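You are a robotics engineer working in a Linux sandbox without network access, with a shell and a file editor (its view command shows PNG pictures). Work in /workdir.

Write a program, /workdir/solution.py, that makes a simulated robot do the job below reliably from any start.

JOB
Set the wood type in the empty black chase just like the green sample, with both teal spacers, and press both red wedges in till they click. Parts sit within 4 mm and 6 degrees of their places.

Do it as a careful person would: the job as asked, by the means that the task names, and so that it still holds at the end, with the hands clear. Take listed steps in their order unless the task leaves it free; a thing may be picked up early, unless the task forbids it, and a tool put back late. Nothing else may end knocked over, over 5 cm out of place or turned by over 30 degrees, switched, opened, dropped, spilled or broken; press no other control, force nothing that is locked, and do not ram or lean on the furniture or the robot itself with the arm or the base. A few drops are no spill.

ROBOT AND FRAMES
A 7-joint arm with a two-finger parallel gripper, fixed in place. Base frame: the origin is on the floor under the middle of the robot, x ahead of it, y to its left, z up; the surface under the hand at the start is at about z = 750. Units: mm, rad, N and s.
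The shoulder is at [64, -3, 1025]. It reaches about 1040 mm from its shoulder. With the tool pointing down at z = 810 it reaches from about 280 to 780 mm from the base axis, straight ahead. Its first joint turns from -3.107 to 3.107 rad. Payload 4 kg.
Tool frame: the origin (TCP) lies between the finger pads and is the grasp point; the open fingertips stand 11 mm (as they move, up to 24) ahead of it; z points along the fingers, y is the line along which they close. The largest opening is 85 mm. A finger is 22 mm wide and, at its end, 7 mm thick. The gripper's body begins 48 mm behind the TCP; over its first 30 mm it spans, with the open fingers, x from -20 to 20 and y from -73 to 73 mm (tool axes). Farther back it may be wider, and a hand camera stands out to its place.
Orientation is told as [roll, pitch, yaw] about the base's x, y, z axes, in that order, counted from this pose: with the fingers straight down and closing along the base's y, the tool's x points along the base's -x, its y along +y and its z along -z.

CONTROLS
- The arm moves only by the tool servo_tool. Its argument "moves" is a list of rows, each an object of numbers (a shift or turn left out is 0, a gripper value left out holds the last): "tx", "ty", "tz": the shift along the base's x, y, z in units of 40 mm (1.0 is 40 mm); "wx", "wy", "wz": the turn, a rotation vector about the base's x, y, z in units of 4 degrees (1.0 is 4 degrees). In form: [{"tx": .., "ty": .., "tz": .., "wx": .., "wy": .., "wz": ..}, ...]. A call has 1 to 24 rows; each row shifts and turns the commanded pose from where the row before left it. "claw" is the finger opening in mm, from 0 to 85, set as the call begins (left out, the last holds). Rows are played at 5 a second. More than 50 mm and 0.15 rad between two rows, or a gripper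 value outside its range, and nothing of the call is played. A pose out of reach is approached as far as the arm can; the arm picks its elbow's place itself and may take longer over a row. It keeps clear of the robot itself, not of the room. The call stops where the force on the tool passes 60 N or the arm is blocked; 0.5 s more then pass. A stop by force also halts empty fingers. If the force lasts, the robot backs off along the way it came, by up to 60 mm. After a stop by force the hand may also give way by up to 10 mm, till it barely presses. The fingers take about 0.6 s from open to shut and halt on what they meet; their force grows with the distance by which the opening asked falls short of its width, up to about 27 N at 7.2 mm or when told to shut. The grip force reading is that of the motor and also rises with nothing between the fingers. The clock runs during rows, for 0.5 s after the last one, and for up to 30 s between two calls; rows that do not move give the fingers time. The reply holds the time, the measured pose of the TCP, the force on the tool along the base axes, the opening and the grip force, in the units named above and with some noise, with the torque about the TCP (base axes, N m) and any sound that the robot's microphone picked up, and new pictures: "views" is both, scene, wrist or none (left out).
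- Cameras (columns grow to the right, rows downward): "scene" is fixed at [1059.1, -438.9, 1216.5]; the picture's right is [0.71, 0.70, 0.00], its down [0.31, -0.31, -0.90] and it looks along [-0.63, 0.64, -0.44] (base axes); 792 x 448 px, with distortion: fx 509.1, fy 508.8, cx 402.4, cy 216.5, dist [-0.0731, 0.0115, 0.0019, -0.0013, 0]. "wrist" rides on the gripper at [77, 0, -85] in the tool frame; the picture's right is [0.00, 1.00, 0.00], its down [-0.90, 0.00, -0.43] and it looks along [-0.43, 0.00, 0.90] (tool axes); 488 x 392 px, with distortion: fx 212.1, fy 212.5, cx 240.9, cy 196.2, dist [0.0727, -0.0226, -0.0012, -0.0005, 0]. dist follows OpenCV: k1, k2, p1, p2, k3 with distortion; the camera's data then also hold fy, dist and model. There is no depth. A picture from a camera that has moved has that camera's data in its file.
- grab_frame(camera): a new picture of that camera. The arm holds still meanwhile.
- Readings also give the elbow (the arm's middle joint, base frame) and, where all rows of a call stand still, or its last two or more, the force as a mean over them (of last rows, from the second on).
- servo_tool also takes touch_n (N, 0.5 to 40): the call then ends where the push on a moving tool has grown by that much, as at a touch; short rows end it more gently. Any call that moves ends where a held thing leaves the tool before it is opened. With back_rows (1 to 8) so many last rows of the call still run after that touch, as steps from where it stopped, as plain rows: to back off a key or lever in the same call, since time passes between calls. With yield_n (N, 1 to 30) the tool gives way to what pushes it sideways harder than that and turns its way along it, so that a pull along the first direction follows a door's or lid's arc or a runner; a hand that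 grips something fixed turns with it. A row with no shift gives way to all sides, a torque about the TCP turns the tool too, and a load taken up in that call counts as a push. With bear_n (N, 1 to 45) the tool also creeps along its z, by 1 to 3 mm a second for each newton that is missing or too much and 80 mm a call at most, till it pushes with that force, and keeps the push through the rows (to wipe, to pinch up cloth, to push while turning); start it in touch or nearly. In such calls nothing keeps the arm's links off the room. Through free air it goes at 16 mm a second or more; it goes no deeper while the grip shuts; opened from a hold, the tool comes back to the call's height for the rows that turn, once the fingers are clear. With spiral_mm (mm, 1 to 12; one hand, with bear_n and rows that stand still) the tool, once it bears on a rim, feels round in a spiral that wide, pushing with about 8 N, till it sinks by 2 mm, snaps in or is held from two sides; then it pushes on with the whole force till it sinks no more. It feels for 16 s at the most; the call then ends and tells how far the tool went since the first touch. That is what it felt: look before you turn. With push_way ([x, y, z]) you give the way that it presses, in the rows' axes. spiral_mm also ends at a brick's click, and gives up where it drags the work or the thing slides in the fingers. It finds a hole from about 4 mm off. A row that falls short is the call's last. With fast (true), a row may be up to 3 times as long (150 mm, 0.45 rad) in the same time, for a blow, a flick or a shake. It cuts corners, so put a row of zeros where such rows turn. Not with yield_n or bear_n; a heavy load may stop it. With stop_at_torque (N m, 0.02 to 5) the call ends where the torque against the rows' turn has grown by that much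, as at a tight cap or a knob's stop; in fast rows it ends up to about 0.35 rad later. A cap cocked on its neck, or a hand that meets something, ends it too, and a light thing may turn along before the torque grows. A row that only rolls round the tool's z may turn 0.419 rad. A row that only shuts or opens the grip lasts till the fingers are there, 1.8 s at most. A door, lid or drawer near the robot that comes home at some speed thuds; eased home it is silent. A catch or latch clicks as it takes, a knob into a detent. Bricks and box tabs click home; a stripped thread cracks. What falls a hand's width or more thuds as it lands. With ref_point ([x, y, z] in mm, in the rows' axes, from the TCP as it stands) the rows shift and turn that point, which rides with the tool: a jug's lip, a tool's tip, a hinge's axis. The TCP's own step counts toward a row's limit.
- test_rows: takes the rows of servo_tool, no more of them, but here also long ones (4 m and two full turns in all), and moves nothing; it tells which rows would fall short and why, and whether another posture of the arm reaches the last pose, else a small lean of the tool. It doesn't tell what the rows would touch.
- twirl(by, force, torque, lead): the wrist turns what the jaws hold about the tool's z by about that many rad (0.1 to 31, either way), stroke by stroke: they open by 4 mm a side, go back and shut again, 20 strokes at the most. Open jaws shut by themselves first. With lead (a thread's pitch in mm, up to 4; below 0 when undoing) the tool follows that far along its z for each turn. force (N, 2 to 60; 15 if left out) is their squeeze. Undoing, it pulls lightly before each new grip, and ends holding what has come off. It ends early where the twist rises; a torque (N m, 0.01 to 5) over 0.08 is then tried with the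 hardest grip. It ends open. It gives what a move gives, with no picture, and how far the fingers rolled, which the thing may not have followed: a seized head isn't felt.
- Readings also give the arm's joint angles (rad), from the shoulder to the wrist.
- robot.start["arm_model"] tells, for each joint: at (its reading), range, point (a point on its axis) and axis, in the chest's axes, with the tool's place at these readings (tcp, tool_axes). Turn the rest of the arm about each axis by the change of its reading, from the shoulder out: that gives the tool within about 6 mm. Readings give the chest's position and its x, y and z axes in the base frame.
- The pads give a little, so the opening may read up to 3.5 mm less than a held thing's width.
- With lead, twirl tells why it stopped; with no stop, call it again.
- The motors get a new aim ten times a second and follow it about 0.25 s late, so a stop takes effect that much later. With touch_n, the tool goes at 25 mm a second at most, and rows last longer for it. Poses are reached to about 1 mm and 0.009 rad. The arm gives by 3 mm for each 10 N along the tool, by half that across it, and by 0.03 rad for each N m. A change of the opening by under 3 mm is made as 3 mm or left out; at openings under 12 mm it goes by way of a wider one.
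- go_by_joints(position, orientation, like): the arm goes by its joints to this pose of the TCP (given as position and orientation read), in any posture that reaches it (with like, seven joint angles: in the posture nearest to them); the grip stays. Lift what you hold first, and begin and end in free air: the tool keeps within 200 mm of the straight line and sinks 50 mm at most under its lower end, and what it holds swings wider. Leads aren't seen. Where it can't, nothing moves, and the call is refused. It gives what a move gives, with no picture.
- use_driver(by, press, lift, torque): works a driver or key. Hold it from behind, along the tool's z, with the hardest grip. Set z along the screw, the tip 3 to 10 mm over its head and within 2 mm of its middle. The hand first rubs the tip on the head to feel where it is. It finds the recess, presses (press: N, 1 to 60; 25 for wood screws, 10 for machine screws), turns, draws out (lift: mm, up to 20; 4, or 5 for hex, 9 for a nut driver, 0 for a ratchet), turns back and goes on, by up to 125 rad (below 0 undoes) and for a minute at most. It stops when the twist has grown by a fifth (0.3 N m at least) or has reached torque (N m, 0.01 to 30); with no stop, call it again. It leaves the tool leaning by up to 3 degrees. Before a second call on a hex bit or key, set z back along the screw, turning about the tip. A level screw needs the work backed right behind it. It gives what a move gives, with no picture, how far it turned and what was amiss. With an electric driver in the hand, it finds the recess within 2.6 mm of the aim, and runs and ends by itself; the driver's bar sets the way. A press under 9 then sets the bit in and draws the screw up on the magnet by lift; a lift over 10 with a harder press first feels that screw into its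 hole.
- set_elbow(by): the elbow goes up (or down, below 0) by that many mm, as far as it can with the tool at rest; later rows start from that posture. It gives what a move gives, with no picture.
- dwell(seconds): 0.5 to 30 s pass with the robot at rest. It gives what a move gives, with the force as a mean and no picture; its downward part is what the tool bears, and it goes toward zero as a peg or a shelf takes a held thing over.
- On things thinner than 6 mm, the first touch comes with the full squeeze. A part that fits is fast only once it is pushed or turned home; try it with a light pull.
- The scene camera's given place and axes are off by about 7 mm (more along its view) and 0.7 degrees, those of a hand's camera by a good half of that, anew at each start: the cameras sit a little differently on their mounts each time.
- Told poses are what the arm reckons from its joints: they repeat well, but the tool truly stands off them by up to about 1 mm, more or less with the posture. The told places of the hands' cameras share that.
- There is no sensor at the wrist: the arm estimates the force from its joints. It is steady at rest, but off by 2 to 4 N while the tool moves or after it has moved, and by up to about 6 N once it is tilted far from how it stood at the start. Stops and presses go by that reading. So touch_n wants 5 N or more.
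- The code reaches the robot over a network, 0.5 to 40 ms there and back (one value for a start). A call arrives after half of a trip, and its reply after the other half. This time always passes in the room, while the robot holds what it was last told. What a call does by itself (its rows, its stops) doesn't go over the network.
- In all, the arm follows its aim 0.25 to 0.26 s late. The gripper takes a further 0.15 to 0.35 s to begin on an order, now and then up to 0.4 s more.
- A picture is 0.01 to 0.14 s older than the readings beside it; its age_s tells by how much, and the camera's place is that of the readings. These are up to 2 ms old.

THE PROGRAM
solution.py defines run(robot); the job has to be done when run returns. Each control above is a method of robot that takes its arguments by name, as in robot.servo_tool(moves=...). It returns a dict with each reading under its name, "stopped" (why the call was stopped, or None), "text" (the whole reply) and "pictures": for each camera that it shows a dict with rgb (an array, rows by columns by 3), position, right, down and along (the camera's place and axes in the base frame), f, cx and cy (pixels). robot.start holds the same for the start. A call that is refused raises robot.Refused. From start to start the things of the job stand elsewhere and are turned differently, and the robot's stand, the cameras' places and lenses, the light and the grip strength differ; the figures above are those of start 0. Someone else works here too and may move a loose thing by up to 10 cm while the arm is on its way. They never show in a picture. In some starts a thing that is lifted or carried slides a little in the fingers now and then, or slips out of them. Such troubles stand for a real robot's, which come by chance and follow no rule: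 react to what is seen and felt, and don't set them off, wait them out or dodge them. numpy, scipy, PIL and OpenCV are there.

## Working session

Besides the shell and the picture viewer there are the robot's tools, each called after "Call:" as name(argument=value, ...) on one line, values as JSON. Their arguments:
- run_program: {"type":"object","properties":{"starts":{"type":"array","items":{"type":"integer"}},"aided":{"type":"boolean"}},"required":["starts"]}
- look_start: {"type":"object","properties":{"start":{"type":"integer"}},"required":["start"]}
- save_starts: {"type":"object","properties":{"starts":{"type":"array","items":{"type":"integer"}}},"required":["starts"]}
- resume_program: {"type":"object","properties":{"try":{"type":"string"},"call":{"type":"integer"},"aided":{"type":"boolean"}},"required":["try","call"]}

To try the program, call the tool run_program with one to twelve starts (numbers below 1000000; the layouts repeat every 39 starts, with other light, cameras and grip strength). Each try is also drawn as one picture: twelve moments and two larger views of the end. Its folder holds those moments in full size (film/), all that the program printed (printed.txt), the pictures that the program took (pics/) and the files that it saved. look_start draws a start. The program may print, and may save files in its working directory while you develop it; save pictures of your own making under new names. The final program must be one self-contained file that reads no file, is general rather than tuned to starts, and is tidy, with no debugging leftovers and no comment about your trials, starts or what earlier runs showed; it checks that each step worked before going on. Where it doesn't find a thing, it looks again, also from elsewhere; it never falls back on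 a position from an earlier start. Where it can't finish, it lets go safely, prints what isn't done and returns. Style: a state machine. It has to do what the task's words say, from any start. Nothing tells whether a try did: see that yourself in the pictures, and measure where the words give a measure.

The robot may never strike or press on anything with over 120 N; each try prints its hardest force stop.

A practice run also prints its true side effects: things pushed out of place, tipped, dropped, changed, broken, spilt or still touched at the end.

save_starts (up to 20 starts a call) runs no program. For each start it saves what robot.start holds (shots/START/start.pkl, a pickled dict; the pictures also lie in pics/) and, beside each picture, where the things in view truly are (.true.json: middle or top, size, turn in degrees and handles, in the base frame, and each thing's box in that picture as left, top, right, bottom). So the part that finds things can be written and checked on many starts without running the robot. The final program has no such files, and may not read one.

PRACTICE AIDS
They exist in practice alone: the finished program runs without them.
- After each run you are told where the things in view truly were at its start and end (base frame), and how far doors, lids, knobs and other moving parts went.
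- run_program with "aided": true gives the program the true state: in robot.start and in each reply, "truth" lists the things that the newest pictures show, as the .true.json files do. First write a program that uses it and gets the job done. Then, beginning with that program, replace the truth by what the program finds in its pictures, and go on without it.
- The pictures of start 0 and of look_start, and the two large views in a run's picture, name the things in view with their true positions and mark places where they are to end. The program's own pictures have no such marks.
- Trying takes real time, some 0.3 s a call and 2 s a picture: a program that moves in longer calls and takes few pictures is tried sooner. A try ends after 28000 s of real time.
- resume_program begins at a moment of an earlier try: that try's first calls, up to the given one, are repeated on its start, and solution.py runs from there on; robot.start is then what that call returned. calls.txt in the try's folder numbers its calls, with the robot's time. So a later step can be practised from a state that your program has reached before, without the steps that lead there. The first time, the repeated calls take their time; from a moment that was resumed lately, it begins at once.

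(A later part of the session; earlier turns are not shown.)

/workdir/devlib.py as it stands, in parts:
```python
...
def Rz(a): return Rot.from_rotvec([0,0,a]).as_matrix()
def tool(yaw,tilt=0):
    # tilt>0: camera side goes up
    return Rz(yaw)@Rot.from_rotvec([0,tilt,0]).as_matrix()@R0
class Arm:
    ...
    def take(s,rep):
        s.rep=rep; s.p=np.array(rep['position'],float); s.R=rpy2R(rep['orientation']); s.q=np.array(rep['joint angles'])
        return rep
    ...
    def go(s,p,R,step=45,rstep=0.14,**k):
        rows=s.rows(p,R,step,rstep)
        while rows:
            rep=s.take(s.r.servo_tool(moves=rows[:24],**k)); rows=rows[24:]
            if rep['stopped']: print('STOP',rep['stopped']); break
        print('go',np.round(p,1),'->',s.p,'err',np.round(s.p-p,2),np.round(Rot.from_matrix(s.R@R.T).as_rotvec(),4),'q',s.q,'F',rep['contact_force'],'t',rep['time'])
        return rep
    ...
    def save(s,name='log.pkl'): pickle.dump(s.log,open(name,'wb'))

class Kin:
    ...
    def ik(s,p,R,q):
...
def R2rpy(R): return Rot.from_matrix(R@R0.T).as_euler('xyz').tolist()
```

```bash
cd /workdir; cat $(ls -d runs/* | tail -1)/printed.txt | cut -c1-260
```

```text
[ 5.97034191e-01  5.08446367e-01  0.00000000e+00  1.68349988e+00
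  7.19813526e-05  9.49723921e-01 -5.58701819e-02]
gbj 7.5 [440.0, 260.3, 899.5] [0.002, -0.003, -2.599] q [0.606, 0.511, 0.009, 1.681, -0.003, 0.953, -0.051] F [-0.6, 0.7, 0.4] gap 85.2 0.0 None fk [-0.4  0.3 -0.1]
time: 7.5
position: [440.0, 260.3, 899.5]
orientation: [0.002, -0.003, -2.599]
contact_force: [-0.6, 0.7, 0.4]
torque: [-0.25, -0.06, 0.22]
finger_gap: 85.2
grasp_force: 0.0
joint angles: [0.606, 0.511, 0.009, 1.681, -0.003, 0.953, -0.051]
elbow: [232.0, 113.1, 1392.1]
chest position: [0.1, -0.1, 1024.9]
chest axes: [[1.0, 0.0, 0.0], [0.0, 1.0, 0.0], [0.0, 0.0, 1.0]]
zero 8.2 [440.1, 260.4, 899.7] [0.002, -0.003, -2.599] q [0.606, 0.511, 0.009, 1.681, -0.003, 0.953, -0.051] F [-0.6, 0.8, 0.5] gap 85.2 0.2 None fk [-0.5  0.2 -0.3]
zero 8.9 [440.2, 260.4, 899.7] [0.002, -0.003, -2.599] q [0.606, 0.511, 0.009, 1.681, -0.003, 0.953, -0.051] F [-0.6, 0.8, 0.6] gap 85.2 0.0 None fk [-0.6  0.2 -0.3]
zero 9.6 [440.1, 260.4, 899.7] [0.002, -0.003, -2.599] q [0.606, 0.511, 0.009, 1.681, -0.003, 0.953, -0.051] F [-0.7, 0.8, 0.4] gap 85.2 0.1 None fk [-0.5  0.2 -0.3]
dwell 12.2 [440.1, 260.4, 899.7] [0.002, -0.003, -2.599] q [0.606, 0.511, 0.009, 1.681, -0.003, 0.953, -0.051] F [-0.7, 0.6, 0.5] gap 85.2 0.0 None fk [-0.5  0.2 -0.3]
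x.3 12.9 [440.1, 260.4, 899.7] [0.002, -0.003, -2.599] q [0.606, 0.511, 0.009, 1.681, -0.003, 0.953, -0.051] F [-0.7, 0.8, 0.4] gap 85.2 0.1 None fk [-0.5  0.2 -0.3]
x.3 13.6 [440.1, 260.3, 899.7] [0.002, -0.003, -2.599] q [0.606, 0.511, 0.009, 1.681, -0.003, 0.953, -0.051] F [-0.6, 0.8, 0.5] gap 85.2 0.0 None fk [-0.5  0.3 -0.3]
x.3 14.3 [440.8, 259.4, 899.6] [0.002, -0.003, -2.599] q [0.602, 0.511, 0.009, 1.679, -0.003, 0.955, -0.049] F [-0.8, 0.8, 0.5] gap 85.2 0.1 None fk [ 0.1 -0.1  0.3]
x.3 15.1 [440.7, 259.4, 899.5] [0.002, -0.003, -2.599] q [0.604, 0.511, 0.009, 1.679, -0.003, 0.953, -0.049] F [-0.8, 0.7, 0.4] gap 85.2 0.0 None fk [0.2 1.  0.4]
x-.3 15.8 [440.7, 259.4, 899.6] [0.002, -0.003, -2.599] q [0.604, 0.511, 0.009, 1.679, -0.003, 0.953, -0.049] F [-0.8, 0.6, 0.5] gap 85.2 0.1 None fk [0.2 1.  0.3]
x-.3 16.5 [440.7, 259.5, 899.6] [0.002, -0.003, -2.599] q [0.604, 0.511, 0.009, 1.679, -0.003, 0.953, -0.049] F [-0.9, 0.7, 0.3] gap 85.2 0.0 None fk [0.2 0.9 0.3]
x-.3 17.3 [440.7, 259.5, 899.6] [0.002, -0.003, -2.599] q [0.604, 0.511, 0.009, 1.679, -0.003, 0.953, -0.049] F [-0.8, 0.9, 0.4] gap 85.2 0.1 None fk [0.2 0.9 0.3]
x-.3 18.0 [440.0, 260.4, 899.6] [0.002, -0.003, -2.599] q [0.606, 0.511, 0.009, 1.681, -0.003, 0.953, -0.052] F [-0.6, 0.9, 0.4] gap 85.2 0.0 None fk [-0.4  0.2 -0.2]
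x+80 18.9 [520.6, 260.5, 900.1] [0.0, -0.007, -2.597] q [0.52, 0.649, 0.014, 1.419, -0.009, 1.079, 0.038] F [-1.0, 0.9, 0.1] gap 85.2 0.1 None fk [ 0.1 -0.3  0.5]
zero 19.7 [520.3, 260.2, 899.7] [0.002, -0.003, -2.599] q [0.522, 0.648, 0.014, 1.426, -0.007, 1.072, 0.037] F [-1.5, 0.5, 0.4] gap 85.2 0.1 None fk [-0.7 -0.  -0.5]
zero 20.4 [520.3, 260.2, 899.8] [0.002, -0.002, -2.599] q [0.522, 0.648, 0.014, 1.426, -0.007, 1.072, 0.037] F [-1.4, 0.6, 0.4] gap 85.2 0.0 None fk [-0.7 -0.  -0.6]
x-80 21.7 [440.0, 259.8, 899.9] [0.002, -0.003, -2.599] q [0.599, 0.51, 0.002, 1.681, 0.0, 0.953, -0.054] F [-0.2, 1.9, 0.9] gap 85.2 0.1 None fk [0.  0.2 0. ]
zero 22.4 [440.2, 259.9, 900.1] [0.002, -0.003, -2.599] q [0.599, 0.51, 0.002, 1.681, 0.0, 0.955, -0.054] F [-0.2, 1.9, 1.1] gap 85.2 0.1 None fk [-0.7 -0.2 -0.2]
zero 23.2 [440.2, 259.9, 900.0] [0.002, -0.003, -2.599] q [0.599, 0.51, 0.002, 1.681, 0.0, 0.955, -0.054] F [-0.1, 2.0, 0.9] gap 85.2 0.0 None fk [-0.7 -0.2 -0.1]
yaw 26.5 [440.2, 260.2, 900.2] [-0.003, -0.003, -0.927] q [0.307, 0.557, -0.442, 1.667, 0.279, 0.983, 1.367] F [-0.7, 0.1, 0.3] gap 85.2 0.1 None fk [ 0.4 -0.3  0.1]
zero 28.0 [440.3, 260.3, 900.3] [-0.002, -0.003, -0.927] q [0.307, 0.557, -0.442, 1.667, 0.279, 0.983, 1.367] F [-0.5, 0.1, 0.2] gap 85.2 0.0 None fk [ 0.3 -0.4  0. ]
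zero 29.6 [440.3, 260.3, 900.3] [-0.002, -0.003, -0.927] q [0.307, 0.557, -0.442, 1.667, 0.279, 0.983, 1.367] F [-0.6, 0.0, 0.2] gap 85.2 0.0 None fk [ 0.3 -0.4  0. ]
yaw 32.9 [439.9, 260.3, 900.0] [0.0, 0.002, -2.602] q [0.583, 0.508, -0.021, 1.684, 0.012, 0.948, -0.07] F [-0.6, 1.0, 1.1] gap 85.2 0.1 None fk [ 0.1 -0.   0.2]
{'stopped': None, 'text': 'would fall short: row 1 (row 1: joint 4 at its end (1 is at the shoulder); short by 115.0 mm and 0.0 rad; no clear posture reaches the last pose from here)', 'would fall short': 'row 1 (row 1: joint 4 at its end (1 is at the shoulder
go [440 260 790] -> [440.4 260.3 789.9] err [ 0.4  0.3 -0.1] [ 0.     0.    -0.002] q [ 0.585  0.693 -0.019  1.792  0.021  0.656 -0.077] F [-0.7, 0.9, 0.8] t 34.0
z 35.2 [439.9, 260.0, 790.2] [0.0, 0.002, -2.602] q [0.585, 0.693, -0.019, 1.794, 0.021, 0.654, -0.077] F [-0.7, 1.2, 0.4] gap 85.2 0.0 None fk [-0.1 -0.  -0.3]
touch 85 39.1 [439.7, 259.7, 761.0] [0.0, 0.0, -2.602] q [0.585, 0.75, -0.019, 1.808, 0.023, 0.583, -0.077] F [-2.3, 0.6, 1.1] gap 85.2 0.1 stopped in row 17: the force on the tool changed by as much as was asked; the commanded pose now lies on the row's line,
rest 40.3 [439.9, 259.8, 761.0] [0.0, 0.002, -2.602] q [0.585, 0.75, -0.019, 1.808, 0.023, 0.583, -0.077] F [-2.3, 0.7, 0.8] gap 85.2 0.4 None fk [-0.4  0.3  0.1]
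up 41.4 [439.9, 259.8, 761.0] [0.0, 0.002, -2.602] q [0.585, 0.75, -0.019, 1.808, 0.023, 0.583, -0.077] F [-2.2, 0.8, 0.7] gap 85.2 0.5 None fk [-0.4  0.3  0.1]
up 42.5 [439.9, 259.8, 762.1] [0.0, 0.002, -2.602] q [0.585, 0.749, -0.017, 1.808, 0.023, 0.585, -0.079] F [-2.3, 1.1, 0.6] gap 85.2 0.0 None fk [-0.1 -0.7 -0.5]
up 43.7 [439.9, 259.7, 763.1] [0.0, 0.002, -2.602] q [0.585, 0.745, -0.017, 1.806, 0.023, 0.588, -0.079] F [-1.8, 1.1, 0.9] gap 85.2 0.2 None fk [1.  0.  0.7]
up 44.8 [439.9, 259.9, 764.2] [0.0, 0.002, -2.602] q [0.585, 0.744, -0.017, 1.806, 0.023, 0.59, -0.079] F [-1.8, 0.2, 0.8] gap 85.2 0.1 None fk [ 0.7 -0.4  0. ]
go [440 260 790] -> [439.6 260.  789.6] err [-0.4  0.  -0.4] [-0.0027  0.0007  0.005 ] q [ 0.585  0.695 -0.021  1.791  0.024  0.658 -0.075] F [-0.2, 0.6, 0.4] t 46.1
z 47.2 [439.6, 260.0, 789.6] [0.002, -0.002, -2.595] q [0.585, 0.695, -0.021, 1.791, 0.024, 0.658, -0.075] F [-0.3, 0.9, 0.3] gap 60.1 0.0 None fk [-0.1  0.3 -0. ]
touch 60 50.3 [440.1, 260.1, 768.9] [0.002, -0.004, -2.595] q [0.585, 0.737, -0.021, 1.799, 0.026, 0.609, -0.075] F [-1.4, 1.3, 2.4] gap 60.5 0.0 stopped in row 13: the force on the tool changed by as much as was asked; the commanded pose now lies on the row's
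rest 51.4 [440.1, 260.2, 769.0] [0.002, -0.002, -2.595] q [0.585, 0.737, -0.021, 1.799, 0.026, 0.609, -0.075] F [-1.3, 1.4, 2.1] gap 60.5 0.3 None fk [-0.4  0.4 -0.3]
up 52.6 [440.1, 260.2, 769.0] [0.002, -0.002, -2.595] q [0.585, 0.737, -0.021, 1.799, 0.026, 0.609, -0.075] F [-1.5, 1.3, 2.0] gap 60.5 0.3 None fk [-0.4  0.4 -0.3]
up 53.7 [440.0, 260.2, 770.1] [0.002, -0.002, -2.595] q [0.585, 0.733, -0.021, 1.799, 0.026, 0.611, -0.077] F [-0.9, 1.3, 0.9] gap 60.5 0.0 None fk [0.1 0.6 0.5]
up 54.8 [440.0, 260.1, 771.2] [0.002, -0.002, -2.595] q [0.585, 0.731, -0.021, 1.798, 0.026, 0.614, -0.077] F [-1.3, 0.9, 0.3] gap 60.5 0.0 None fk [0.2 0.8 0.5]
up 56.0 [439.9, 260.1, 771.2] [0.002, -0.002, -2.595] q [0.585, 0.731, -0.021, 1.798, 0.026, 0.614, -0.077] F [-1.4, 0.8, 0.4] gap 60.5 0.1 None fk [0.3 0.8 0.5]
go [440 260 790] -> [440.  260.  790.2] err [0.  0.  0.2] [-0.0027  0.0007  0.005 ] q [ 0.583  0.695 -0.023  1.789  0.026  0.66  -0.075] F [-1.6, 0.7, 0.0] t 57.2
z 58.4 [440.0, 259.9, 790.1] [0.002, -0.002, -2.595] q [0.583, 0.695, -0.023, 1.789, 0.026, 0.66, -0.075] F [-1.6, 0.6, 0.0] gap 45.3 0.1 None fk [ 0.1  0.4 -0.1]
touch 45 61.3 [439.7, 259.7, 771.9] [0.0, -0.002, -2.595] q [0.581, 0.73, -0.023, 1.801, 0.026, 0.613, -0.075] F [-0.9, 0.6, 1.0] gap 45.3 0.2 stopped in row 12: the force on the tool changed by as much as was asked; the commanded pose now lies on the row's li
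rest 62.5 [439.7, 259.7, 771.9] [0.0, -0.002, -2.604] q [0.583, 0.73, -0.021, 1.801, 0.024, 0.613, -0.08] F [-0.6, 1.1, 0.5] gap 45.3 0.0 None fk [-0.1  0.1 -0.3]
up 63.6 [439.7, 259.7, 771.9] [0.0, -0.002, -2.604] q [0.583, 0.73, -0.021, 1.801, 0.024, 0.613, -0.08] F [-0.6, 1.0, 0.5] gap 45.3 0.1 None fk [-0.1  0.1 -0.3]
up 64.7 [439.9, 259.8, 773.0] [0.0, -0.002, -2.604] q [0.583, 0.728, -0.021, 1.801, 0.024, 0.614, -0.08] F [-1.4, 1.9, 0.5] gap 45.3 0.0 None fk [-0.2  0.1 -0.5]
up 65.9 [439.8, 259.9, 774.0] [0.0, -0.002, -2.604] q [0.583, 0.724, -0.021, 1.801, 0.024, 0.618, -0.08] F [-1.3, 1.6, 0.0] gap 45.3 0.0 None fk [-0.2 -0.2  0.4]
up 67.0 [439.7, 259.9, 775.1] [0.0, -0.002, -2.604] q [0.583, 0.723, -0.021, 1.799, 0.024, 0.62, -0.08] F [-1.3, 1.3, 0.0] gap 45.3 0.1 None fk [0.5 0.2 0.1]
go [440 260 790] -> [440.7 259.6 789.7] err [ 0.7 -0.4 -0.3] [-0.001   0.0017  0.005 ] q [ 0.578  0.696 -0.026  1.787  0.026  0.66  -0.072] F [-0.7, 0.8, 0.9] t 68.3
z 69.4 [440.7, 259.6, 789.7] [0.0, -0.002, -2.595] q [0.578, 0.696, -0.026, 1.789, 0.026, 0.66, -0.072] F [-0.7, 0.7, 1.1] gap 20.5 0.1 None fk [-0.4 -0.1 -0.1]
touch 20 72.0 [440.9, 259.7, 774.4] [0.0, -0.002, -2.595] q [0.579, 0.726, -0.024, 1.796, 0.028, 0.623, -0.073] F [-0.9, 0.5, 1.0] gap 20.5 0.0 stopped in row 11: the force on the tool changed by as much as was asked; the commanded pose now lies on the row's l
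rest 73.2 [440.9, 259.7, 774.4] [0.0, -0.002, -2.595] q [0.579, 0.726, -0.024, 1.796, 0.028, 0.623, -0.073] F [-0.9, 0.6, 0.5] gap 20.5 0.1 None fk [-0.1 -0.4  0. ]
up 74.3 [440.9, 259.7, 774.4] [0.0, -0.002, -2.595] q [0.579, 0.726, -0.024, 1.796, 0.028, 0.623, -0.073] F [-0.9, 0.6, 0.7] gap 20.5 0.1 None fk [-0.1 -0.4  0. ]
up 75.4 [441.0, 259.6, 775.3] [0.0, -0.002, -2.595] q [0.579, 0.724, -0.024, 1.794, 0.028, 0.625, -0.073] F [-1.1, 0.2, 0.3] gap 20.5 0.1 None fk [0.7 0.2 0.4]
up 76.6 [440.7, 259.9, 776.3] [0.0, -0.002, -2.595] q [0.579, 0.723, -0.024, 1.794, 0.028, 0.628, -0.073] F [-0.8, 0.4, -0.1] gap 20.5 0.0 None fk [ 0.4 -0.5 -0.1]
up 77.7 [441.0, 259.8, 777.4] [0.0, -0.002, -2.595] q [0.579, 0.721, -0.024, 1.794, 0.028, 0.63, -0.073] F [-0.9, 0.1, -0.7] gap 20.5 0.1 None fk [ 0.  -0.5 -0.3]
go [440 260 790] -> [439.2 260.1 790.1] err [-0.8  0.1  0.1] [ 0.0034 -0.0038 -0.004 ] q [ 0.579  0.691 -0.024  1.799  0.024  0.646 -0.08 ] F [-0.7, 0.3, 0.4] t 79.0
z 80.1 [439.1, 260.1, 789.9] [-0.001, 0.005, -2.604] q [0.579, 0.691, -0.024, 1.799, 0.024, 0.646, -0.08] F [-0.8, 0.2, 0.4] gap 0.0 20.0 None fk [ 1.2 -0.7  0. ]
touch 0 82.7 [439.2, 259.9, 774.1] [-0.001, 0.003, -2.604] q [0.581, 0.723, -0.024, 1.806, 0.024, 0.609, -0.082] F [-1.6, 0.1, 2.6] gap 0.0 20.3 stopped in row 10: the force on the tool changed by as much as was asked; the commanded pose now lies on the row's 
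rest 83.8 [439.4, 260.0, 774.1] [-0.001, 0.005, -2.604] q [0.581, 0.723, -0.024, 1.808, 0.024, 0.607, -0.082] F [-1.4, 0.3, 2.0] gap 0.0 20.3 None fk [-0.5  0.1 -0.5]
time: 83.8
position: [439.4, 260.0, 774.1]
orientation: [-0.001, 0.005, -2.604]
contact_force: [-1.4, 0.3, 2.0]
mean force: [-1.58, 0.17, 2.1]
torque: [-0.14, -0.11, 0.29]
finger_gap: 0.0
grasp_force: 20.3
joint angles: [0.581, 0.723, -0.024, 1.808, 0.024, 0.607, -0.082]
elbow: [295.2, 147.9, 1340.8]
joints allow a turn about the tool's z of: [4.014, -4.014]
chest position: [0.1, -0.1, 1024.9]
chest axes: [[1.0, 0.0, 0.0], [0.0, 1.0, 0.0], [0.0, 0.0, 1.0]]
up 84.9 [439.3, 260.0, 775.1] [-0.001, 0.005, -2.604] q [0.581, 0.719, -0.024, 1.806, 0.024, 0.609, -0.082] F [-1.8, 0.7, 1.2] gap 0.0 20.4 None fk [0.9 0.9 0.7]
up 86.1 [439.3, 260.0, 775.0] [-0.001, 0.005, -2.604] q [0.581, 0.719, -0.024, 1.808, 0.024, 0.609, -0.082] F [-1.9, 0.6, 1.2] gap 0.0 20.1 None fk [-0.1  0.3  0.4]
up 87.2 [439.4, 260.3, 776.1] [-0.001, 0.005, -2.604] q [0.581, 0.717, -0.024, 1.806, 0.024, 0.613, -0.082] F [-1.2, 0.9, 0.8] gap 0.0 20.0 None fk [0.2 0.2 0.6]
up 88.3 [439.2, 260.3, 777.1] [-0.001, 0.005, -2.604] q [0.581, 0.716, -0.024, 1.806, 0.024, 0.614, -0.082] F [-1.3, 0.8, 0.2] gap 0.0 20.0 None fk [0.3 0.1 0.1]
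go [440 260 850] -> [440.4 259.8 849.5] err [ 0.4 -0.2 -0.5] [-0.001   0.0017  0.005 ] q [ 0.574  0.588 -0.033  1.742  0.026  0.813 -0.073] F [-0.5, 0.6, 1.4] t 89.4
go [348 232 850] -> [348.  231.4 850.3] err [ 0.  -0.6  0.3] [ 0.0052 -0.0014 -0.0016] q [ 0.726  0.426  0.073  2.053 -0.054  0.66  -0.497] F [-0.6, 1.0, 0.0] t 90.8
go [348 232 783] -> [347.8 232.  782.6] err [-0.2  0.  -0.4] [-0.0006  0.005  -0.0016] q [ 0.712  0.588  0.054  2.103 -0.073  0.457 -0.48 ] F [-1.4, 0.6, 0.0] t 92.1
grip 93.8 [347.8, 232.1, 782.8] [0.0, -0.004, -3.021] q [0.712, 0.586, 0.054, 2.103, -0.073, 0.456, -0.48] F [-1.4, 0.4, 0.1] gap 41.9 26.5 None fk [0.4 0.1 0.3]
time: 93.8
position: [347.8, 232.1, 782.8]
orientation: [0.0, -0.004, -3.021]
contact_force: [-1.4, 0.4, 0.1]
mean force: [-1.42, 0.51, 0.06]
torque: [-0.06, -0.25, 0.07]
finger_gap: 41.9
grasp_force: 26.5
joint angles: [0.712, 0.586, 0.054, 2.103, -0.073, 0.456, -0.48]
elbow: [239.8, 148.2, 1375.0]
joints allow a turn about the tool's z of: [3.665, -4.712]
chest position: [0.1, -0.1, 1024.9]
chest axes: [[1.0, 0.0, 0.0], [0.0, 1.0, 0.0], [0.0, 0.0, 1.0]]
go [348 232 820] -> [348.  231.8 820.5] err [ 0.  -0.2  0.5] [-0.0067 -0.0028 -0.0006] q [ 0.735  0.496  0.075  2.077 -0.054  0.572 -0.501] F [0.1, 1.0, 0.1] t 94.5
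```

```bash
cd /workdir; cat > solution.py <<'E'
import sys,os,time
sys.path.insert(0,'/workdir')
from devlib import *
def run(robot):
    a=Arm(robot); K=Kin(robot.start)
    out=[]
    p=np.array([600,260,900.]);R=tool(-2.6)
    q=K.ik(p,R,[.6,.5,0,1.6,0,1,0])
    r=robot.go_by_joints(position=p.tolist(),orientation=R2rpy(R),like=q.tolist())
    Z=dict(tx=0)
    cmd=np.zeros(6)
    keys=('tx','ty','tz','wx','wy','wz'); unit=[40,40,40]+[np.radians(4)]*3
    t=time.time()
    for i in range(6):
        st=0.2 if i<3 else 0.002
        for sg in [1]*20+[-1]*20:
            cmd[i]+=sg*st
            r=robot.servo_tool(moves=[{keys[i]:sg*st/unit[i]},Z])
            out.append(np.r_[cmd,r['position'],r['orientation'],r['joint angles']])
    print(time.time()-t)
    np.save('q.npy',np.array(out))
    r=robot.servo_tool(moves=[dict(tz=-1)]*3+[Z])
    r=robot.servo_tool(moves=[dict(tz=-2/40)]*20,touch_n=6); print(r['text'])
E
```

```text
(no output)
```

Call:
run_program(starts=[0])

```text
start 0: the program ran to its end; ended at 233 s after 243 calls; force stops 0; side effects: ty chase is still touched; picture: runs/007_start0/film.png
truly, at the start (base frame, mm): black chase middle [566.0, 219.0, 758.0], turned -65.0 degrees; letter d block middle [348.0, 232.0, 762.0], turned 7.0 degrees; letter g block middle [437.0, 419.0, 762.0], turned -22.0 degrees; letter s block middle [250.0, 353.0, 762.0], turned -121.0 degrees; letter a block middle [269.0, 417.0, 762.0], turned 111.0 degrees; letter n block middle [204.0, 538.0, 762.0], turned 126.0 degrees; letter e block middle [333.0, 343.0, 762.0], turned -50.0 degrees; letter r block middle [406.0, 327.0, 762.0], turned 109.0 degrees; spacing block middle [554.0, 47.0, 760.0], turned 173.0 degrees; spacing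 stick middle [663.0, -56.0, 760.0], turned -52.0 degrees; red wedge middle [464.0, 154.0, 756.0], turned 149.0 degrees; red wedge middle [791.0, 121.0, 756.0], turned 115.0 degrees; wooden paste brush middle [558.0, 431.0, 758.0], turned -43.0 degrees; bone folder middle [431.0, 573.0, 756.0], turned -37.0 degrees; paste dish middle [558.0, 545.0, 762.0], turned -45.0 degrees; rubber stamp middle [254.0, 672.0, 789.0], turned -45.0 degrees
truly, at the end (base frame, mm): black chase middle [566.0, 219.0, 758.0], turned -65.0 degrees; letter d block middle [348.0, 232.0, 762.0], turned 7.0 degrees; letter g block middle [437.0, 419.0, 762.0], turned -22.0 degrees; letter s block middle [250.0, 353.0, 762.0], turned -121.0 degrees; letter a block middle [269.0, 417.0, 762.0], turned 111.0 degrees; letter n block middle [204.0, 538.0, 762.0], turned 126.0 degrees; letter e block middle [333.0, 343.0, 762.0], turned -50.0 degrees; letter r block middle [406.0, 327.0, 762.0], turned 109.0 degrees; spacing block middle [554.0, 47.0, 760.0], turned 173.0 degrees; spacing stick middle [663.0, -56.0, 760.0], turned -52.0 degrees; red wedge middle [464.0, 154.0, 756.0], turned 149.0 degrees; red wedge middle [791.0, 121.0, 756.0], turned 115.0 degrees; red flat brush middle [724.0, 286.0, 758.0], turned -41.0 degrees; wooden paste brush middle [558.0, 431.0, 758.0], turned -43.0 degrees; cream cover board middle [788.0, 346.0, 754.0], turned -42.0 degrees; grey cover board middle [668.0, 456.0, 754.0], turned -42.0 degrees
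106.3716688156128
time: 232.9
position: [599.7, 260.3, 777.9]
orientation: [-0.002, 0.002, -2.6]
contact_force: [-0.7, 1.3, 2.0]
torque: [-0.27, -0.05, 0.18]
finger_gap: 85.2
grasp_force: 0.6
joint angles: [0.449, 0.949, 0.005, 1.237, -0.007, 0.953, 0.099]
elbow: [371.0, 144.0, 1269.1]
joints allow a turn about the tool's z of: [3.665, -3.491]
chest position: [0.1, -0.1, 1024.9]
chest axes: [[1.0, 0.0, 0.0], [0.0, 1.0, 0.0], [0.0, 0.0, 1.0]]
stopped in row 4: the force on the tool changed by as much as was asked; the commanded pose now lies on the row's line, as far along as the tool got
```

```bash
cd /workdir; python3 - <<'E'
import numpy as np,glob
d=np.load(sorted(glob.glob('runs/*'))[-1]+'/q.npy')
np.set_printoptions(suppress=True,linewidth=200,precision=3)
last=None
for r in d:
    if last is None or np.abs(r[6:9]-last[6:9]).max()>0.25 or np.abs(r[9:12]-last[9:12]).max()>0.0015:
        print(r[:6],r[6:9],r[9:12]); last=r
E
python3 -c "import matplotlib; print(matplotlib.__version__)"
```

```text
[0.2 0.  0.  0.  0.  0. ] [600.3 259.5 900.4] [-0.002  0.    -2.599]
[0.4 0.  0.  0.  0.  0. ] [600.2 259.6 899.6] [-0.002  0.    -2.599]
[0.8 0.  0.  0.  0.  0. ] [600.8 260.3 899.7] [-0.002  0.    -2.599]
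[1.6 0.  0.  0.  0.  0. ] [601.7 259.6 900.1] [-0.002  0.    -2.599]
[2.2 0.  0.  0.  0.  0. ] [602.3 260.2 899.7] [-0.002  0.    -2.599]
[3. 0. 0. 0. 0. 0.] [602.9 259.4 899.9] [-0.002  0.    -2.599]
[3.6 0.  0.  0.  0.  0. ] [603.6 260.2 899.8] [-0.002  0.    -2.599]
[3. 0. 0. 0. 0. 0.] [603.1 259.6 900. ] [-0.002  0.    -2.599]
[2.6 0.  0.  0.  0.  0. ] [602.3 260.5 899.8] [-0.002  0.    -2.599]
[1.6 0.  0.  0.  0.  0. ] [601.5 259.7 899.9] [-0.002  0.    -2.599]
[1. 0. 0. 0. 0. 0.] [600.8 260.3 900. ] [-0.002  0.    -2.599]
[0.2 0.  0.  0.  0.  0. ] [600.5 259.7 900.1] [-0.002  0.    -2.599]
[-0.   0.4  0.   0.   0.   0. ] [599.5 260.3 900.1] [-0.002  0.    -2.599]
[-0.   0.8  0.   0.   0.   0. ] [600.3 261.  899.9] [-0.002  0.    -2.599]
[-0.   1.8  0.   0.   0.   0. ] [599.4 261.8 899.9] [-0.002  0.    -2.599]
[-0.   2.2  0.   0.   0.   0. ] [600.3 262.4 899.7] [-0.002  0.    -2.599]
[-0.   3.2  0.   0.   0.   0. ] [599.6 263.2 899.9] [-0.002  0.    -2.599]
[-0.   3.6  0.   0.   0.   0. ] [600.1 264.  899.8] [-0.002  0.    -2.599]
[-0.   3.2  0.   0.   0.   0. ] [599.5 263.1 900.2] [-0.002  0.    -2.599]
[-0.   2.6  0.   0.   0.   0. ] [600.2 262.5 899.8] [-0.002  0.    -2.599]
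[-0.   1.8  0.   0.   0.   0. ] [599.7 261.8 900.2] [-0.002  0.    -2.599]
[-0.   1.2  0.   0.   0.   0. ] [600.3 260.9 899.8] [-0.002  0.    -2.599]
[-0.   0.4  0.   0.   0.   0. ] [599.4 260.5 900. ] [-0.002  0.    -2.599]
[-0.  -0.   0.6  0.   0.   0. ] [599.7 260.4 900.4] [-0.002  0.    -2.599]
[-0.  -0.   1.2  0.   0.   0. ] [599.8 260.2 901.8] [-0.002  0.    -2.599]
[-0.  -0.   2.2  0.   0.   0. ] [599.8 260.2 902.9] [-0.002  0.    -2.599]
[-0.  -0.   3.2  0.   0.   0. ] [599.7 260.3 903.7] [-0.002  0.    -2.599]
[-0.  -0.   2.8  0.   0.   0. ] [599.7 260.1 902.5] [-0.002  0.    -2.599]
[-0.  -0.   1.8  0.   0.   0. ] [599.7 260.2 901.7] [-0.002  0.    -2.599]
[-0.  -0.   0.8  0.   0.   0. ] [599.8 260.1 900.4] [-0.002  0.    -2.599]
[-0.   -0.   -0.    0.01  0.    0.  ] [599.6 260.3 899.9] [-0.012  0.007 -2.601]
[-0.    -0.    -0.     0.012  0.     0.   ] [599.6 260.4 899.8] [-0.012  0.007 -2.599]
[-0.    -0.    -0.     0.022  0.     0.   ] [600.3 260.1 900.3] [-0.019  0.01  -2.599]
[-0.    -0.    -0.     0.024  0.     0.   ] [600.  260.2 899.9] [-0.019  0.01  -2.599]
[-0.   -0.   -0.    0.03  0.    0.  ] [599.8 260.  899.8] [-0.026  0.012 -2.599]
[-0.    -0.    -0.     0.032  0.     0.   ] [599.8 260.  900. ] [-0.026  0.014 -2.599]
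[-0.    -0.    -0.     0.038  0.     0.   ] [599.7 259.9 900. ] [-0.028  0.023 -2.599]
[-0.    -0.    -0.     0.038  0.     0.   ] [599.7 259.9 900. ] [-0.028  0.021 -2.599]
[-0.    -0.    -0.     0.032  0.     0.   ] [599.7 260.  900.1] [-0.026  0.014 -2.599]
[-0.    -0.    -0.     0.022  0.     0.   ] [599.7 260.1 900.1] [-0.017  0.015 -2.599]
[-0.   -0.   -0.    0.02  0.    0.  ] [599.7 260.2 900.1] [-0.016  0.007 -2.599]
[-0.   -0.   -0.    0.01  0.    0.  ] [599.6 260.2 900.2] [-0.007  0.009 -2.599]
[-0.    -0.    -0.     0.006  0.     0.   ] [599.8 260.3 900.1] [-0.005  0.    -2.599]
[-0.    -0.    -0.     0.     0.006  0.   ] [599.7 260.3 900. ] [-0.002 -0.009 -2.599]
[-0.    -0.    -0.     0.     0.008  0.   ] [599.8 260.4 900.2] [-0.002 -0.007 -2.599]
[-0.    -0.    -0.     0.     0.016  0.   ] [599.9 260.3 900.1] [-0.01  -0.011 -2.599]
[-0.   -0.   -0.    0.    0.02  0.  ] [599.9 260.4 900.2] [-0.009 -0.018 -2.599]
[-0.    -0.    -0.     0.     0.028  0.   ] [600.  260.2 900.3] [-0.017 -0.021 -2.599]
[-0.    -0.    -0.     0.     0.032  0.   ] [600.  260.4 900.2] [-0.016 -0.028 -2.599]
[-0.    -0.    -0.     0.     0.026  0.   ] [599.9 260.2 900.2] [-0.017 -0.021 -2.599]
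[-0.    -0.    -0.     0.     0.022  0.   ] [599.8 260.4 900.3] [-0.009 -0.017 -2.599]
[-0.    -0.    -0.     0.     0.014  0.   ] [599.8 260.2 900.3] [-0.01  -0.01  -2.599]
[-0.   -0.   -0.    0.    0.01  0.  ] [599.7 260.4 900.4] [-0.002 -0.007 -2.599]
[-0. -0. -0.  0.  0.  0.] [599.6 260.1 900.4] [-0.005  0.002 -2.599]
[-0.    -0.    -0.     0.     0.     0.002] [599.6 260.1 900.2] [-0.005  0.    -2.599]
[-0.    -0.    -0.     0.     0.     0.006] [599.6 260.1 900.2] [-0.005  0.002 -2.599]
[-0.    -0.    -0.     0.     0.     0.008] [599.7 260.1 900.3] [-0.005  0.002 -2.59 ]
[-0.    -0.    -0.     0.     0.     0.018] [599.7 260.1 900.3] [-0.005  0.002 -2.582]
[-0.    -0.    -0.     0.     0.     0.028] [599.7 260.1 900.3] [-0.005  0.002 -2.573]
[-0.    -0.    -0.     0.     0.     0.036] [599.7 260.1 900.3] [-0.005  0.002 -2.564]
[-0.   -0.   -0.    0.    0.    0.03] [599.6 260.2 900.3] [-0.005  0.002 -2.572]
[-0.    -0.    -0.     0.     0.     0.022] [599.6 260.2 900.3] [-0.005  0.001 -2.581]
[-0.    -0.    -0.     0.     0.     0.012] [599.6 260.2 900.3] [-0.005  0.002 -2.59 ]
[-0.    -0.    -0.     0.     0.     0.004] [599.6 260.2 900.3] [-0.005  0.002 -2.599]Traceback (most recent call last):
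  File "<string>", line 1, in <module>
    import matplotlib; print(matplotlib.__version__)
    ^^^^^^^^^^^^^^^^^
ModuleNotFoundError: No module named 'matplotlib'
```

```bash
cd /workdir; cat >> devlib.py <<'E'
def wrap(a): return (a+np.pi)%(2*np.pi)-np.pi
def gbj(a,K,p,R,claw=None):
    p=np.array(p,float)
    az=np.arctan2(p[1],p[0]-60); yaw=R2rpy(R)[2]
    q=K.ik(p,R,[az,.6,0,1.5,0,1,wrap(yaw-az+np.pi)])
    q[6]=np.clip(q[6],-3,3)
    a.take(a.r.go_by_joints(position=p.tolist(),orientation=R2rpy(R),like=q.tolist()))
def settle(a,**k): a.take(a.r.servo_tool(moves=[dict(tx=0)]*3,**k))
def shot(a,cam='wrist',tag=None):
    settle(a); r=a.r.grab_frame(camera=cam); a.log.append(dict(pic=r['pictures'][cam],rep={k:v for k,v in a.rep.items() if k!='pictures'},tag=tag,truth=r.get('truth')))
E
cat > solution.py <<'E'
import sys,os,time
sys.path.insert(0,'/workdir')
from devlib import *
def run(robot):
    a=Arm(robot); K=Kin(robot.start)
    T=[t for t in robot.start['truth']]
    def orbit(tag,c,yaws,back,z):
        az=np.arctan2(c[1],c[0]-60)
        yaws=sorted(yaws,key=lambda y:wrap(y-az+np.pi))
        if abs(wrap(yaws[-1]-az+np.pi)-a.q[6])<abs(wrap(yaws[0]-az+np.pi)-a.q[6]): yaws=yaws[::-1]
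        for i,y in enumerate(yaws):
            R=tool(y); p=np.r_[c[:2],z]+Rz(y)@[back,0,0]
            if i==0:
                a.go(np.r_[a.p[:2],900],a.R); gbj(a,K,np.r_[p[:2],900],R)
            a.go(p,R); shot(a,tag=tag)
    for t in T:
        c=np.array(t['centre']); y=np.radians(t['yaw'])
        if t['name']=='black chase':
            orbit('chase',c,[y+k*np.pi/2+.05 for k in range(4)],20,860)
            orbit('chase',c,[y+k*np.pi/2+.75 for k in range(4)],0,810)
            for s in (-1,1): orbit('chase',c+Rz(y)@[70*s,-10,0],[y+k*np.pi/2+.1 for k in range(4)],25,795)
        elif t['name'].startswith('letter') or t['name']=='spacing block' or t['name']=='red wedge' and c[0]<600:
            orbit(t['name'],c,[y+k*np.pi/2+.35 for k in range(4)],25,795)
        elif t['name']=='spacing stick':
            orbit(t['name'],c,[y+k*np.pi/2+.1 for k in range(4)],20,830)
    a.go(np.r_[a.p[:2],950],a.R)
    p=np.array([745,-160,1000.])
    gbj(a,K,p,tool(-2.36))
    for g,y in ((85,-2.36),(50,-2.36),(0,-2.36),(50,-2.36-np.pi/2),(50,-2.36+np.pi/2),(85,-2.36+np.pi/2),(0,-2.36+np.pi/2)):
        a.go(p,tool(y),claw=g); shot(a,'scene',tag='hand'); shot(a,tag='hand')
    a.save()
E
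```

```text
(no output)
```

Call:
run_program(starts=[0], aided=true)

```text
start 0: the program crashed; ended at 286 s after 198 calls; force stops 0; side effects: none; picture: runs/008_start0/film.png
truly, at the start (base frame, mm): black chase middle [566.0, 219.0, 758.0], turned -65.0 degrees; letter d block middle [348.0, 232.0, 762.0], turned 7.0 degrees; letter g block middle [437.0, 419.0, 762.0], turned -22.0 degrees; letter s block middle [250.0, 353.0, 762.0], turned -121.0 degrees; letter a block middle [269.0, 417.0, 762.0], turned 111.0 degrees; letter n block middle [204.0, 538.0, 762.0], turned 126.0 degrees; letter e block middle [333.0, 343.0, 762.0], turned -50.0 degrees; letter r block middle [406.0, 327.0, 762.0], turned 109.0 degrees; spacing block middle [554.0, 47.0, 760.0], turned 173.0 degrees; spacing stick middle [663.0, -56.0, 760.0], turned -52.0 degrees; red wedge middle [464.0, 154.0, 756.0], turned 149.0 degrees; red wedge middle [791.0, 121.0, 756.0], turned 115.0 degrees; wooden paste brush middle [558.0, 431.0, 758.0], turned -43.0 degrees; bone folder middle [431.0, 573.0, 756.0], turned -37.0 degrees; paste dish middle [558.0, 545.0, 762.0], turned -45.0 degrees; rubber stamp middle [254.0, 672.0, 789.0], turned -45.0 degrees
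truly, at the end (base frame, mm): black chase middle [566.0, 219.0, 758.0], turned -65.0 degrees; letter d block middle [348.0, 232.0, 762.0], turned 7.0 degrees; letter g block middle [437.0, 419.0, 762.0], turned -22.0 degrees; letter s block middle [250.0, 353.0, 762.0], turned -121.0 degrees; letter a block middle [269.0, 417.0, 762.0], turned 111.0 degrees; letter n block middle [204.0, 538.0, 762.0], turned 126.0 degrees; letter e block middle [333.0, 343.0, 762.0], turned -50.0 degrees; letter r block middle [406.0, 327.0, 762.0], turned 109.0 degrees; spacing block middle [554.0, 47.0, 760.0], turned 173.0 degrees; spacing stick middle [663.0, -56.0, 760.0], turned -52.0 degrees; red wedge middle [464.0, 154.0, 756.0], turned 149.0 degrees; red wedge middle [791.0, 121.0, 756.0], turned 115.0 degrees; red flat brush middle [724.0, 286.0, 758.0], turned -41.0 degrees; wooden paste brush middle [558.0, 431.0, 758.0], turned -43.0 degrees; grey cover board middle [668.0, 456.0, 754.0], turned -42.0 degrees; cream cover board middle [788.0, 346.0, 754.0], turned -42.0 degrees
9] err [-0.43 -0.25 -0.1 ] [ 0.0006 -0.0064  0.0046] q [-0.119  0.927 -0.003  1.098  0.     1.112  2.456] F [-1.0, 1.0, 1.0] t 251.8
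go [648.5 -69.8 830. ] -> [648.6 -69.7 829. ] err [ 0.05  0.13 -1.  ] [ 0.0001  0.0028 -0.0026] q [ 0.075  0.888  0.394  1.237 -0.344  1.084  1.108] F [0.4, 0.3, 0.4] t 255.9
go [649.2 -41.5 830. ] -> [648.7 -42.  830. ] err [-0.47 -0.45  0.  ] [ 0.0043  0.0013 -0.007 ] q [ 0.278  0.949  0.738  1.258 -0.641  1.169 -0.319] F [-0.6, 1.3, -0.3] t 260.0
go [677.5 -42.2 830. ] -> [677.4 -41.4 830.1] err [-0.05  0.77  0.1 ] [0.0001 0.0028 0.0008] q [ 0.346  1.1    1.035  1.122 -0.901  1.358 -1.808] F [-1.3, 0.6, 1.2] t 264.1
go [677.4 -41.9 900. ] -> [677.8 -42.3 899.7] err [ 0.4 -0.4 -0.3] [-0.0014 -0.0014  0.    ] q [ 0.335  1.025  1.082  1.031 -0.857  1.494 -1.848] F [-1.3, 1.9, 0.0] t 266.2
go [468.7 178.5 795. ] -> [468.4 178.5 795.3] err [-0.35 -0.05  0.3 ] [0.     0.     0.0043] q [ 0.436  0.66   0.04   1.841 -0.04   0.641 -2.129] F [-0.8, 1.0, 1.3] t 270.8
go [439.5 158.7 795. ] -> [440.  159.2 795.7] err [0.55 0.45 0.7 ] [-0.0049  0.0009  0.0005] q [ 0.119  0.66  -0.401  1.944  0.429  0.627 -0.988] F [-0.1, 0.3, 0.8] t 274.9
go [459.3 129.5 795. ] -> [459.5 128.8 794.1] err [ 0.25 -0.65 -0.9 ] [-0.0004 -0.002  -0.0012] q [-0.215  0.801 -0.805  1.913  0.815  0.792  0.326] F [-0.5, 0.3, 0.6] t 279.0
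go [488.5 149.3 795. ] -> [488.8 149.3 795.5] err [0.25 0.05 0.5 ] [ 0.0014 -0.0033  0.0061] q [-0.305  1.025 -1.126  1.791  1.068  1.077  1.724] F [-0.1, 1.2, 0.9] t 283.1
go [488.7 149.4 950. ] -> [487.8 149.5 950.3] err [-0.9  0.1  0.3] [-0.002   0.0004  0.004 ] q [-0.379  0.826 -1.342  1.606  0.82   1.379  1.894] F [-1.1, 1.9, 0.4] t 285.6
Traceback (most recent call last):
  File "solution.py", line 28, in run
    gbj(a,K,p,tool(-2.36))
    ~~~^^^^^^^^^^^^^^^^^^^
  File "/workdir/devlib.py", line 62, in gbj
    a.take(a.r.go_by_joints(position=p.tolist(),orientation=R2rpy(R),like=q.tolist()))
           ~~~~~~~~~~~~~~~~^^^^^^^^^^^^^^^^^^^^^^^^^^^^^^^^^^^^^^^^^^^^^^^^^^^^^^^^^^
Refused: it found no way there; nothing moved
```

```bash
cd /workdir; D=$(ls -d runs/* | tail -1); echo $D; python3 - <<E
import pickle,cv2,numpy as np
L=pickle.load(open('$D/log.pkl','rb'))
S=[l['pic']['rgb'][...,::-1] for l in L if l['tag']=='hand' and l['pic']['f']>300]
ims=[cv2.resize((255*(s[0:300,260:560]/255.)**.6).astype(np.uint8),None,fx=2,fy=2,interpolation=cv2.INTER_CUBIC) for s in S[1:]]
cv2.imwrite('tmp/a.png',np.vstack([np.hstack(ims[:3]),np.hstack(ims[3:])]))
E
```

```text
runs/008_start0Traceback (most recent call last):
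  File "<stdin>", line 2, in <module>
FileNotFoundError: [Errno 2] No such file or directory: 'runs/008_start0/log.pkl'
```

View /workdir/tmp/a.png

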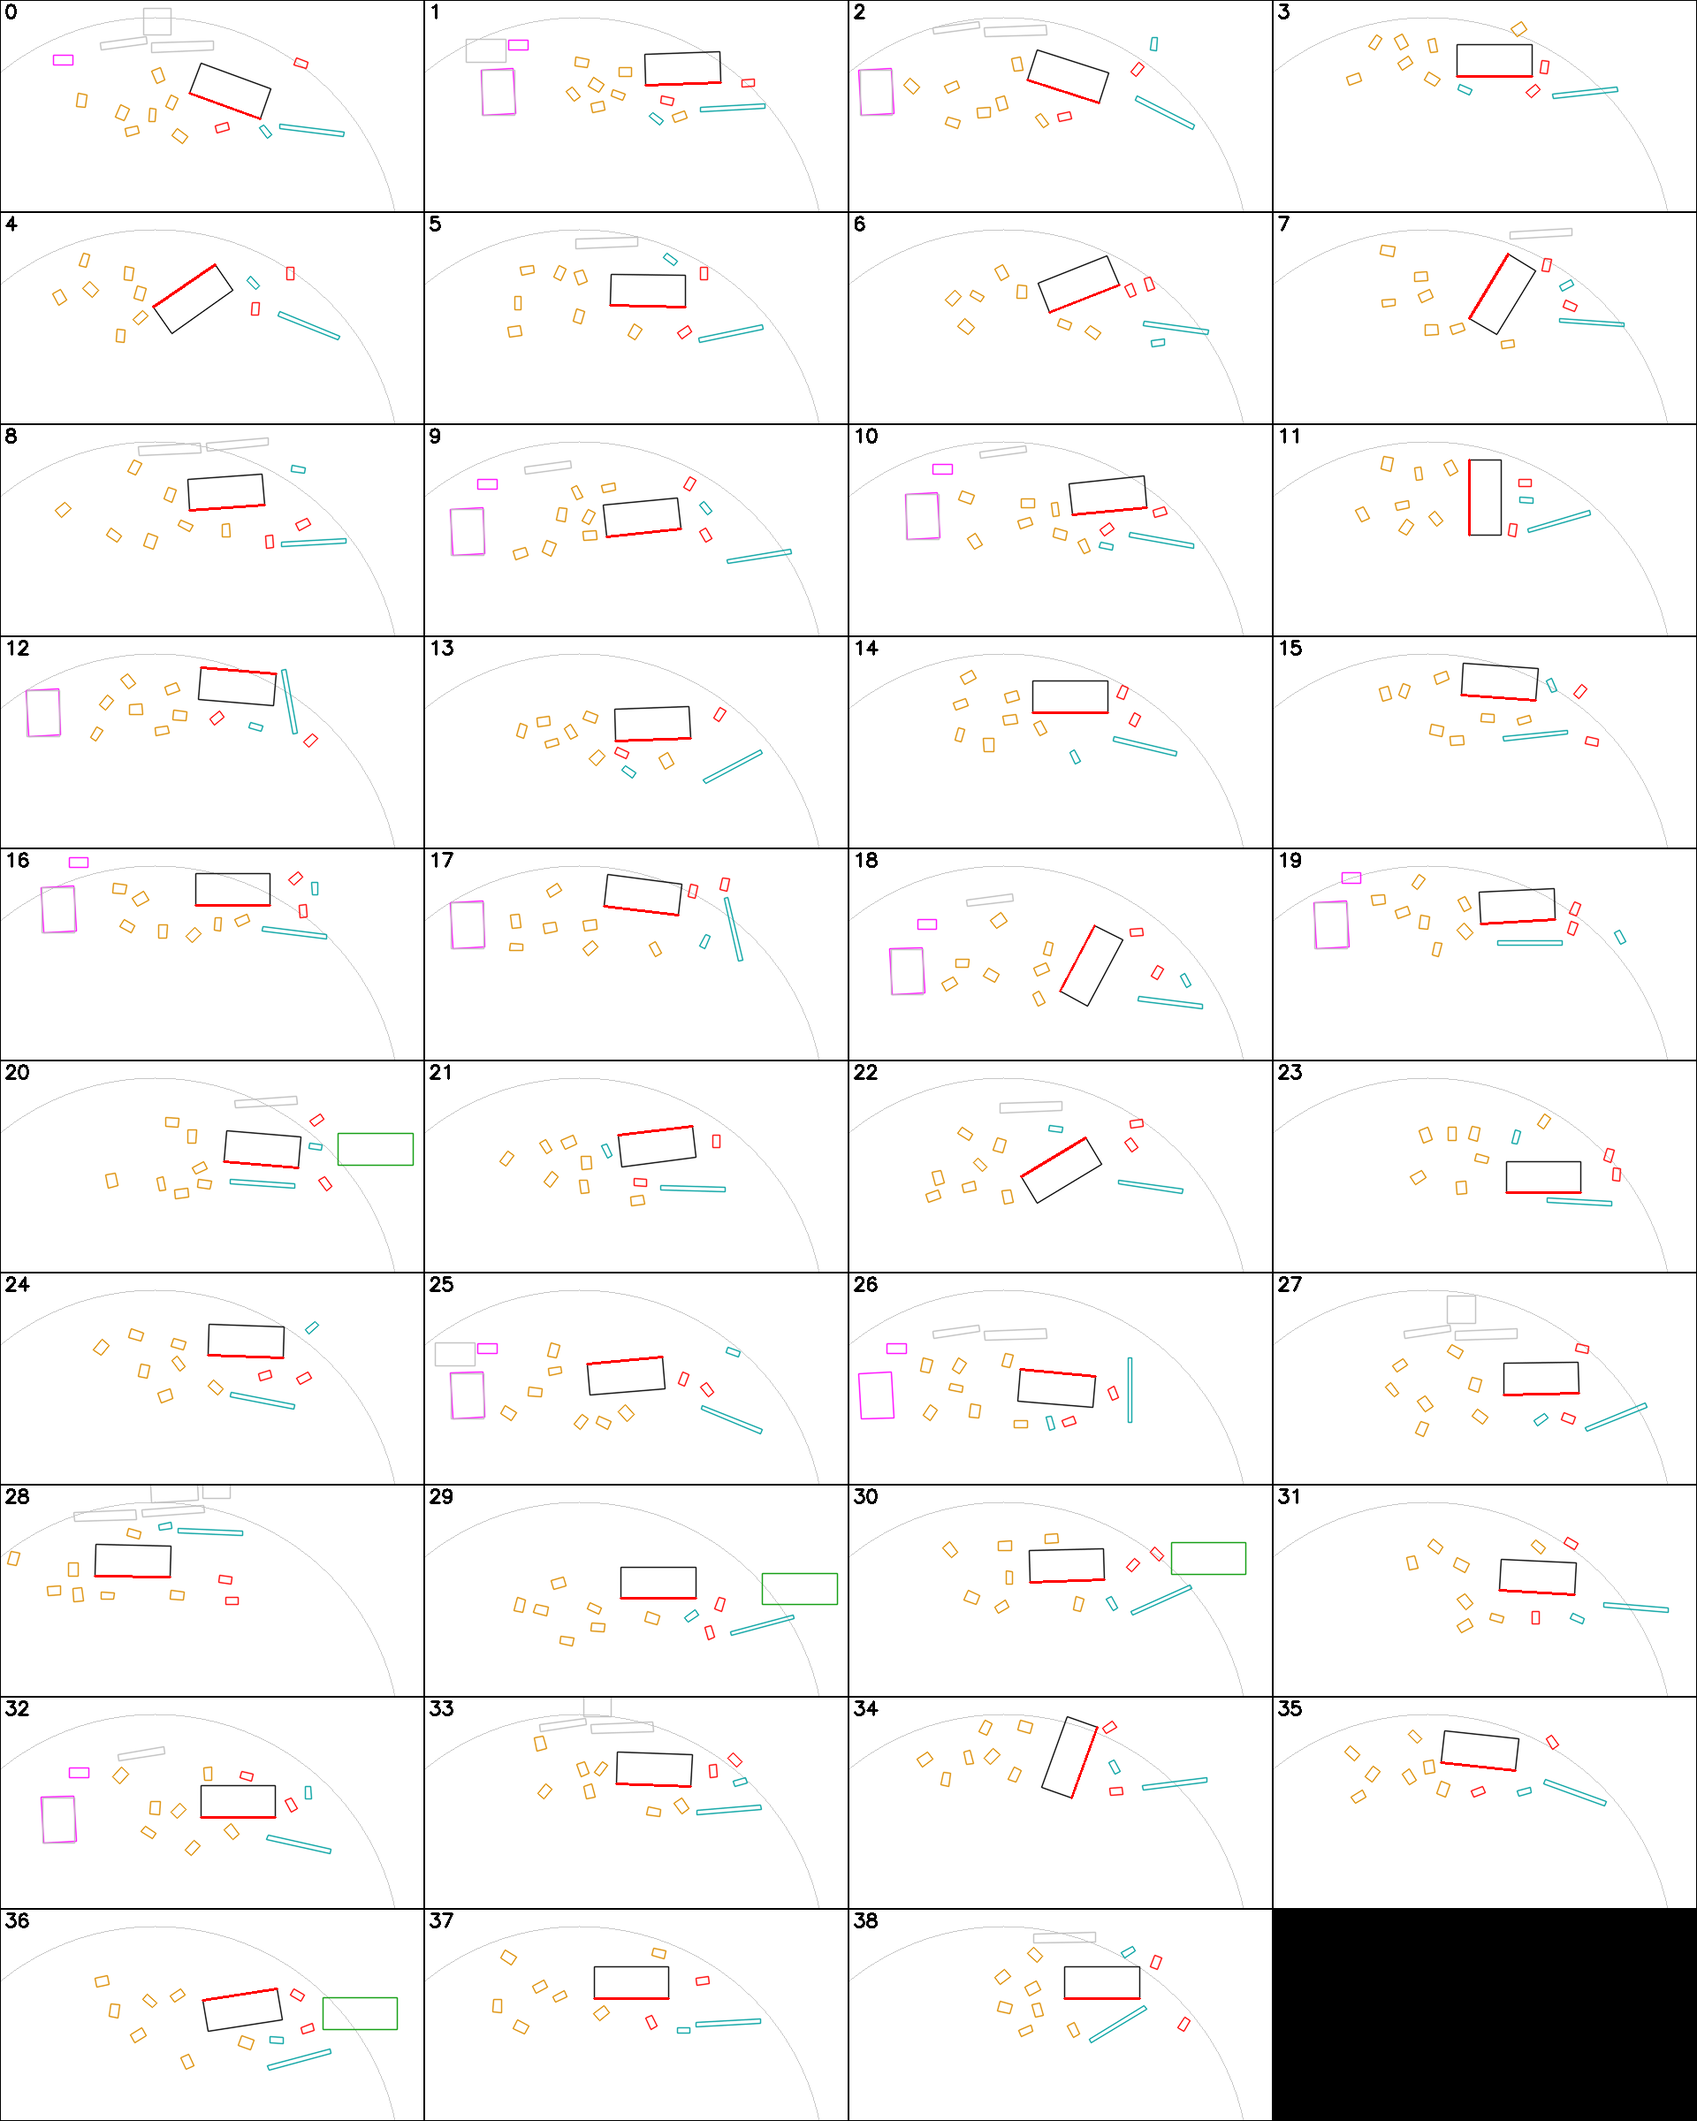

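```bash
cd /workdir; cat > solution.py <<'E'
import sys,os,time
sys.path.insert(0,'/workdir')
from devlib import *
def run(robot):
    a=Arm(robot); K=Kin(robot.start)
    c=robot.start['pictures']['scene']; print(c['position'],c['along'])
    p=c['position']+np.array(c['along'])*300; p[2]=975
    y0=np.arctan2(c['along'][1],c['along'][0])-np.pi*2
    print(p)
    gbj(a,K,p,tool(y0+np.pi/2))
    for g,y in ((50,np.pi/2),(85,np.pi),(50,np.pi),(0,np.pi),(22,np.pi),(0,np.pi*1.5)):
        a.go(p,tool(y0+y),claw=g); shot(a,'scene',tag='hand'); shot(a,tag='hand')
    a.save()
E
```

```text
(no output)
```

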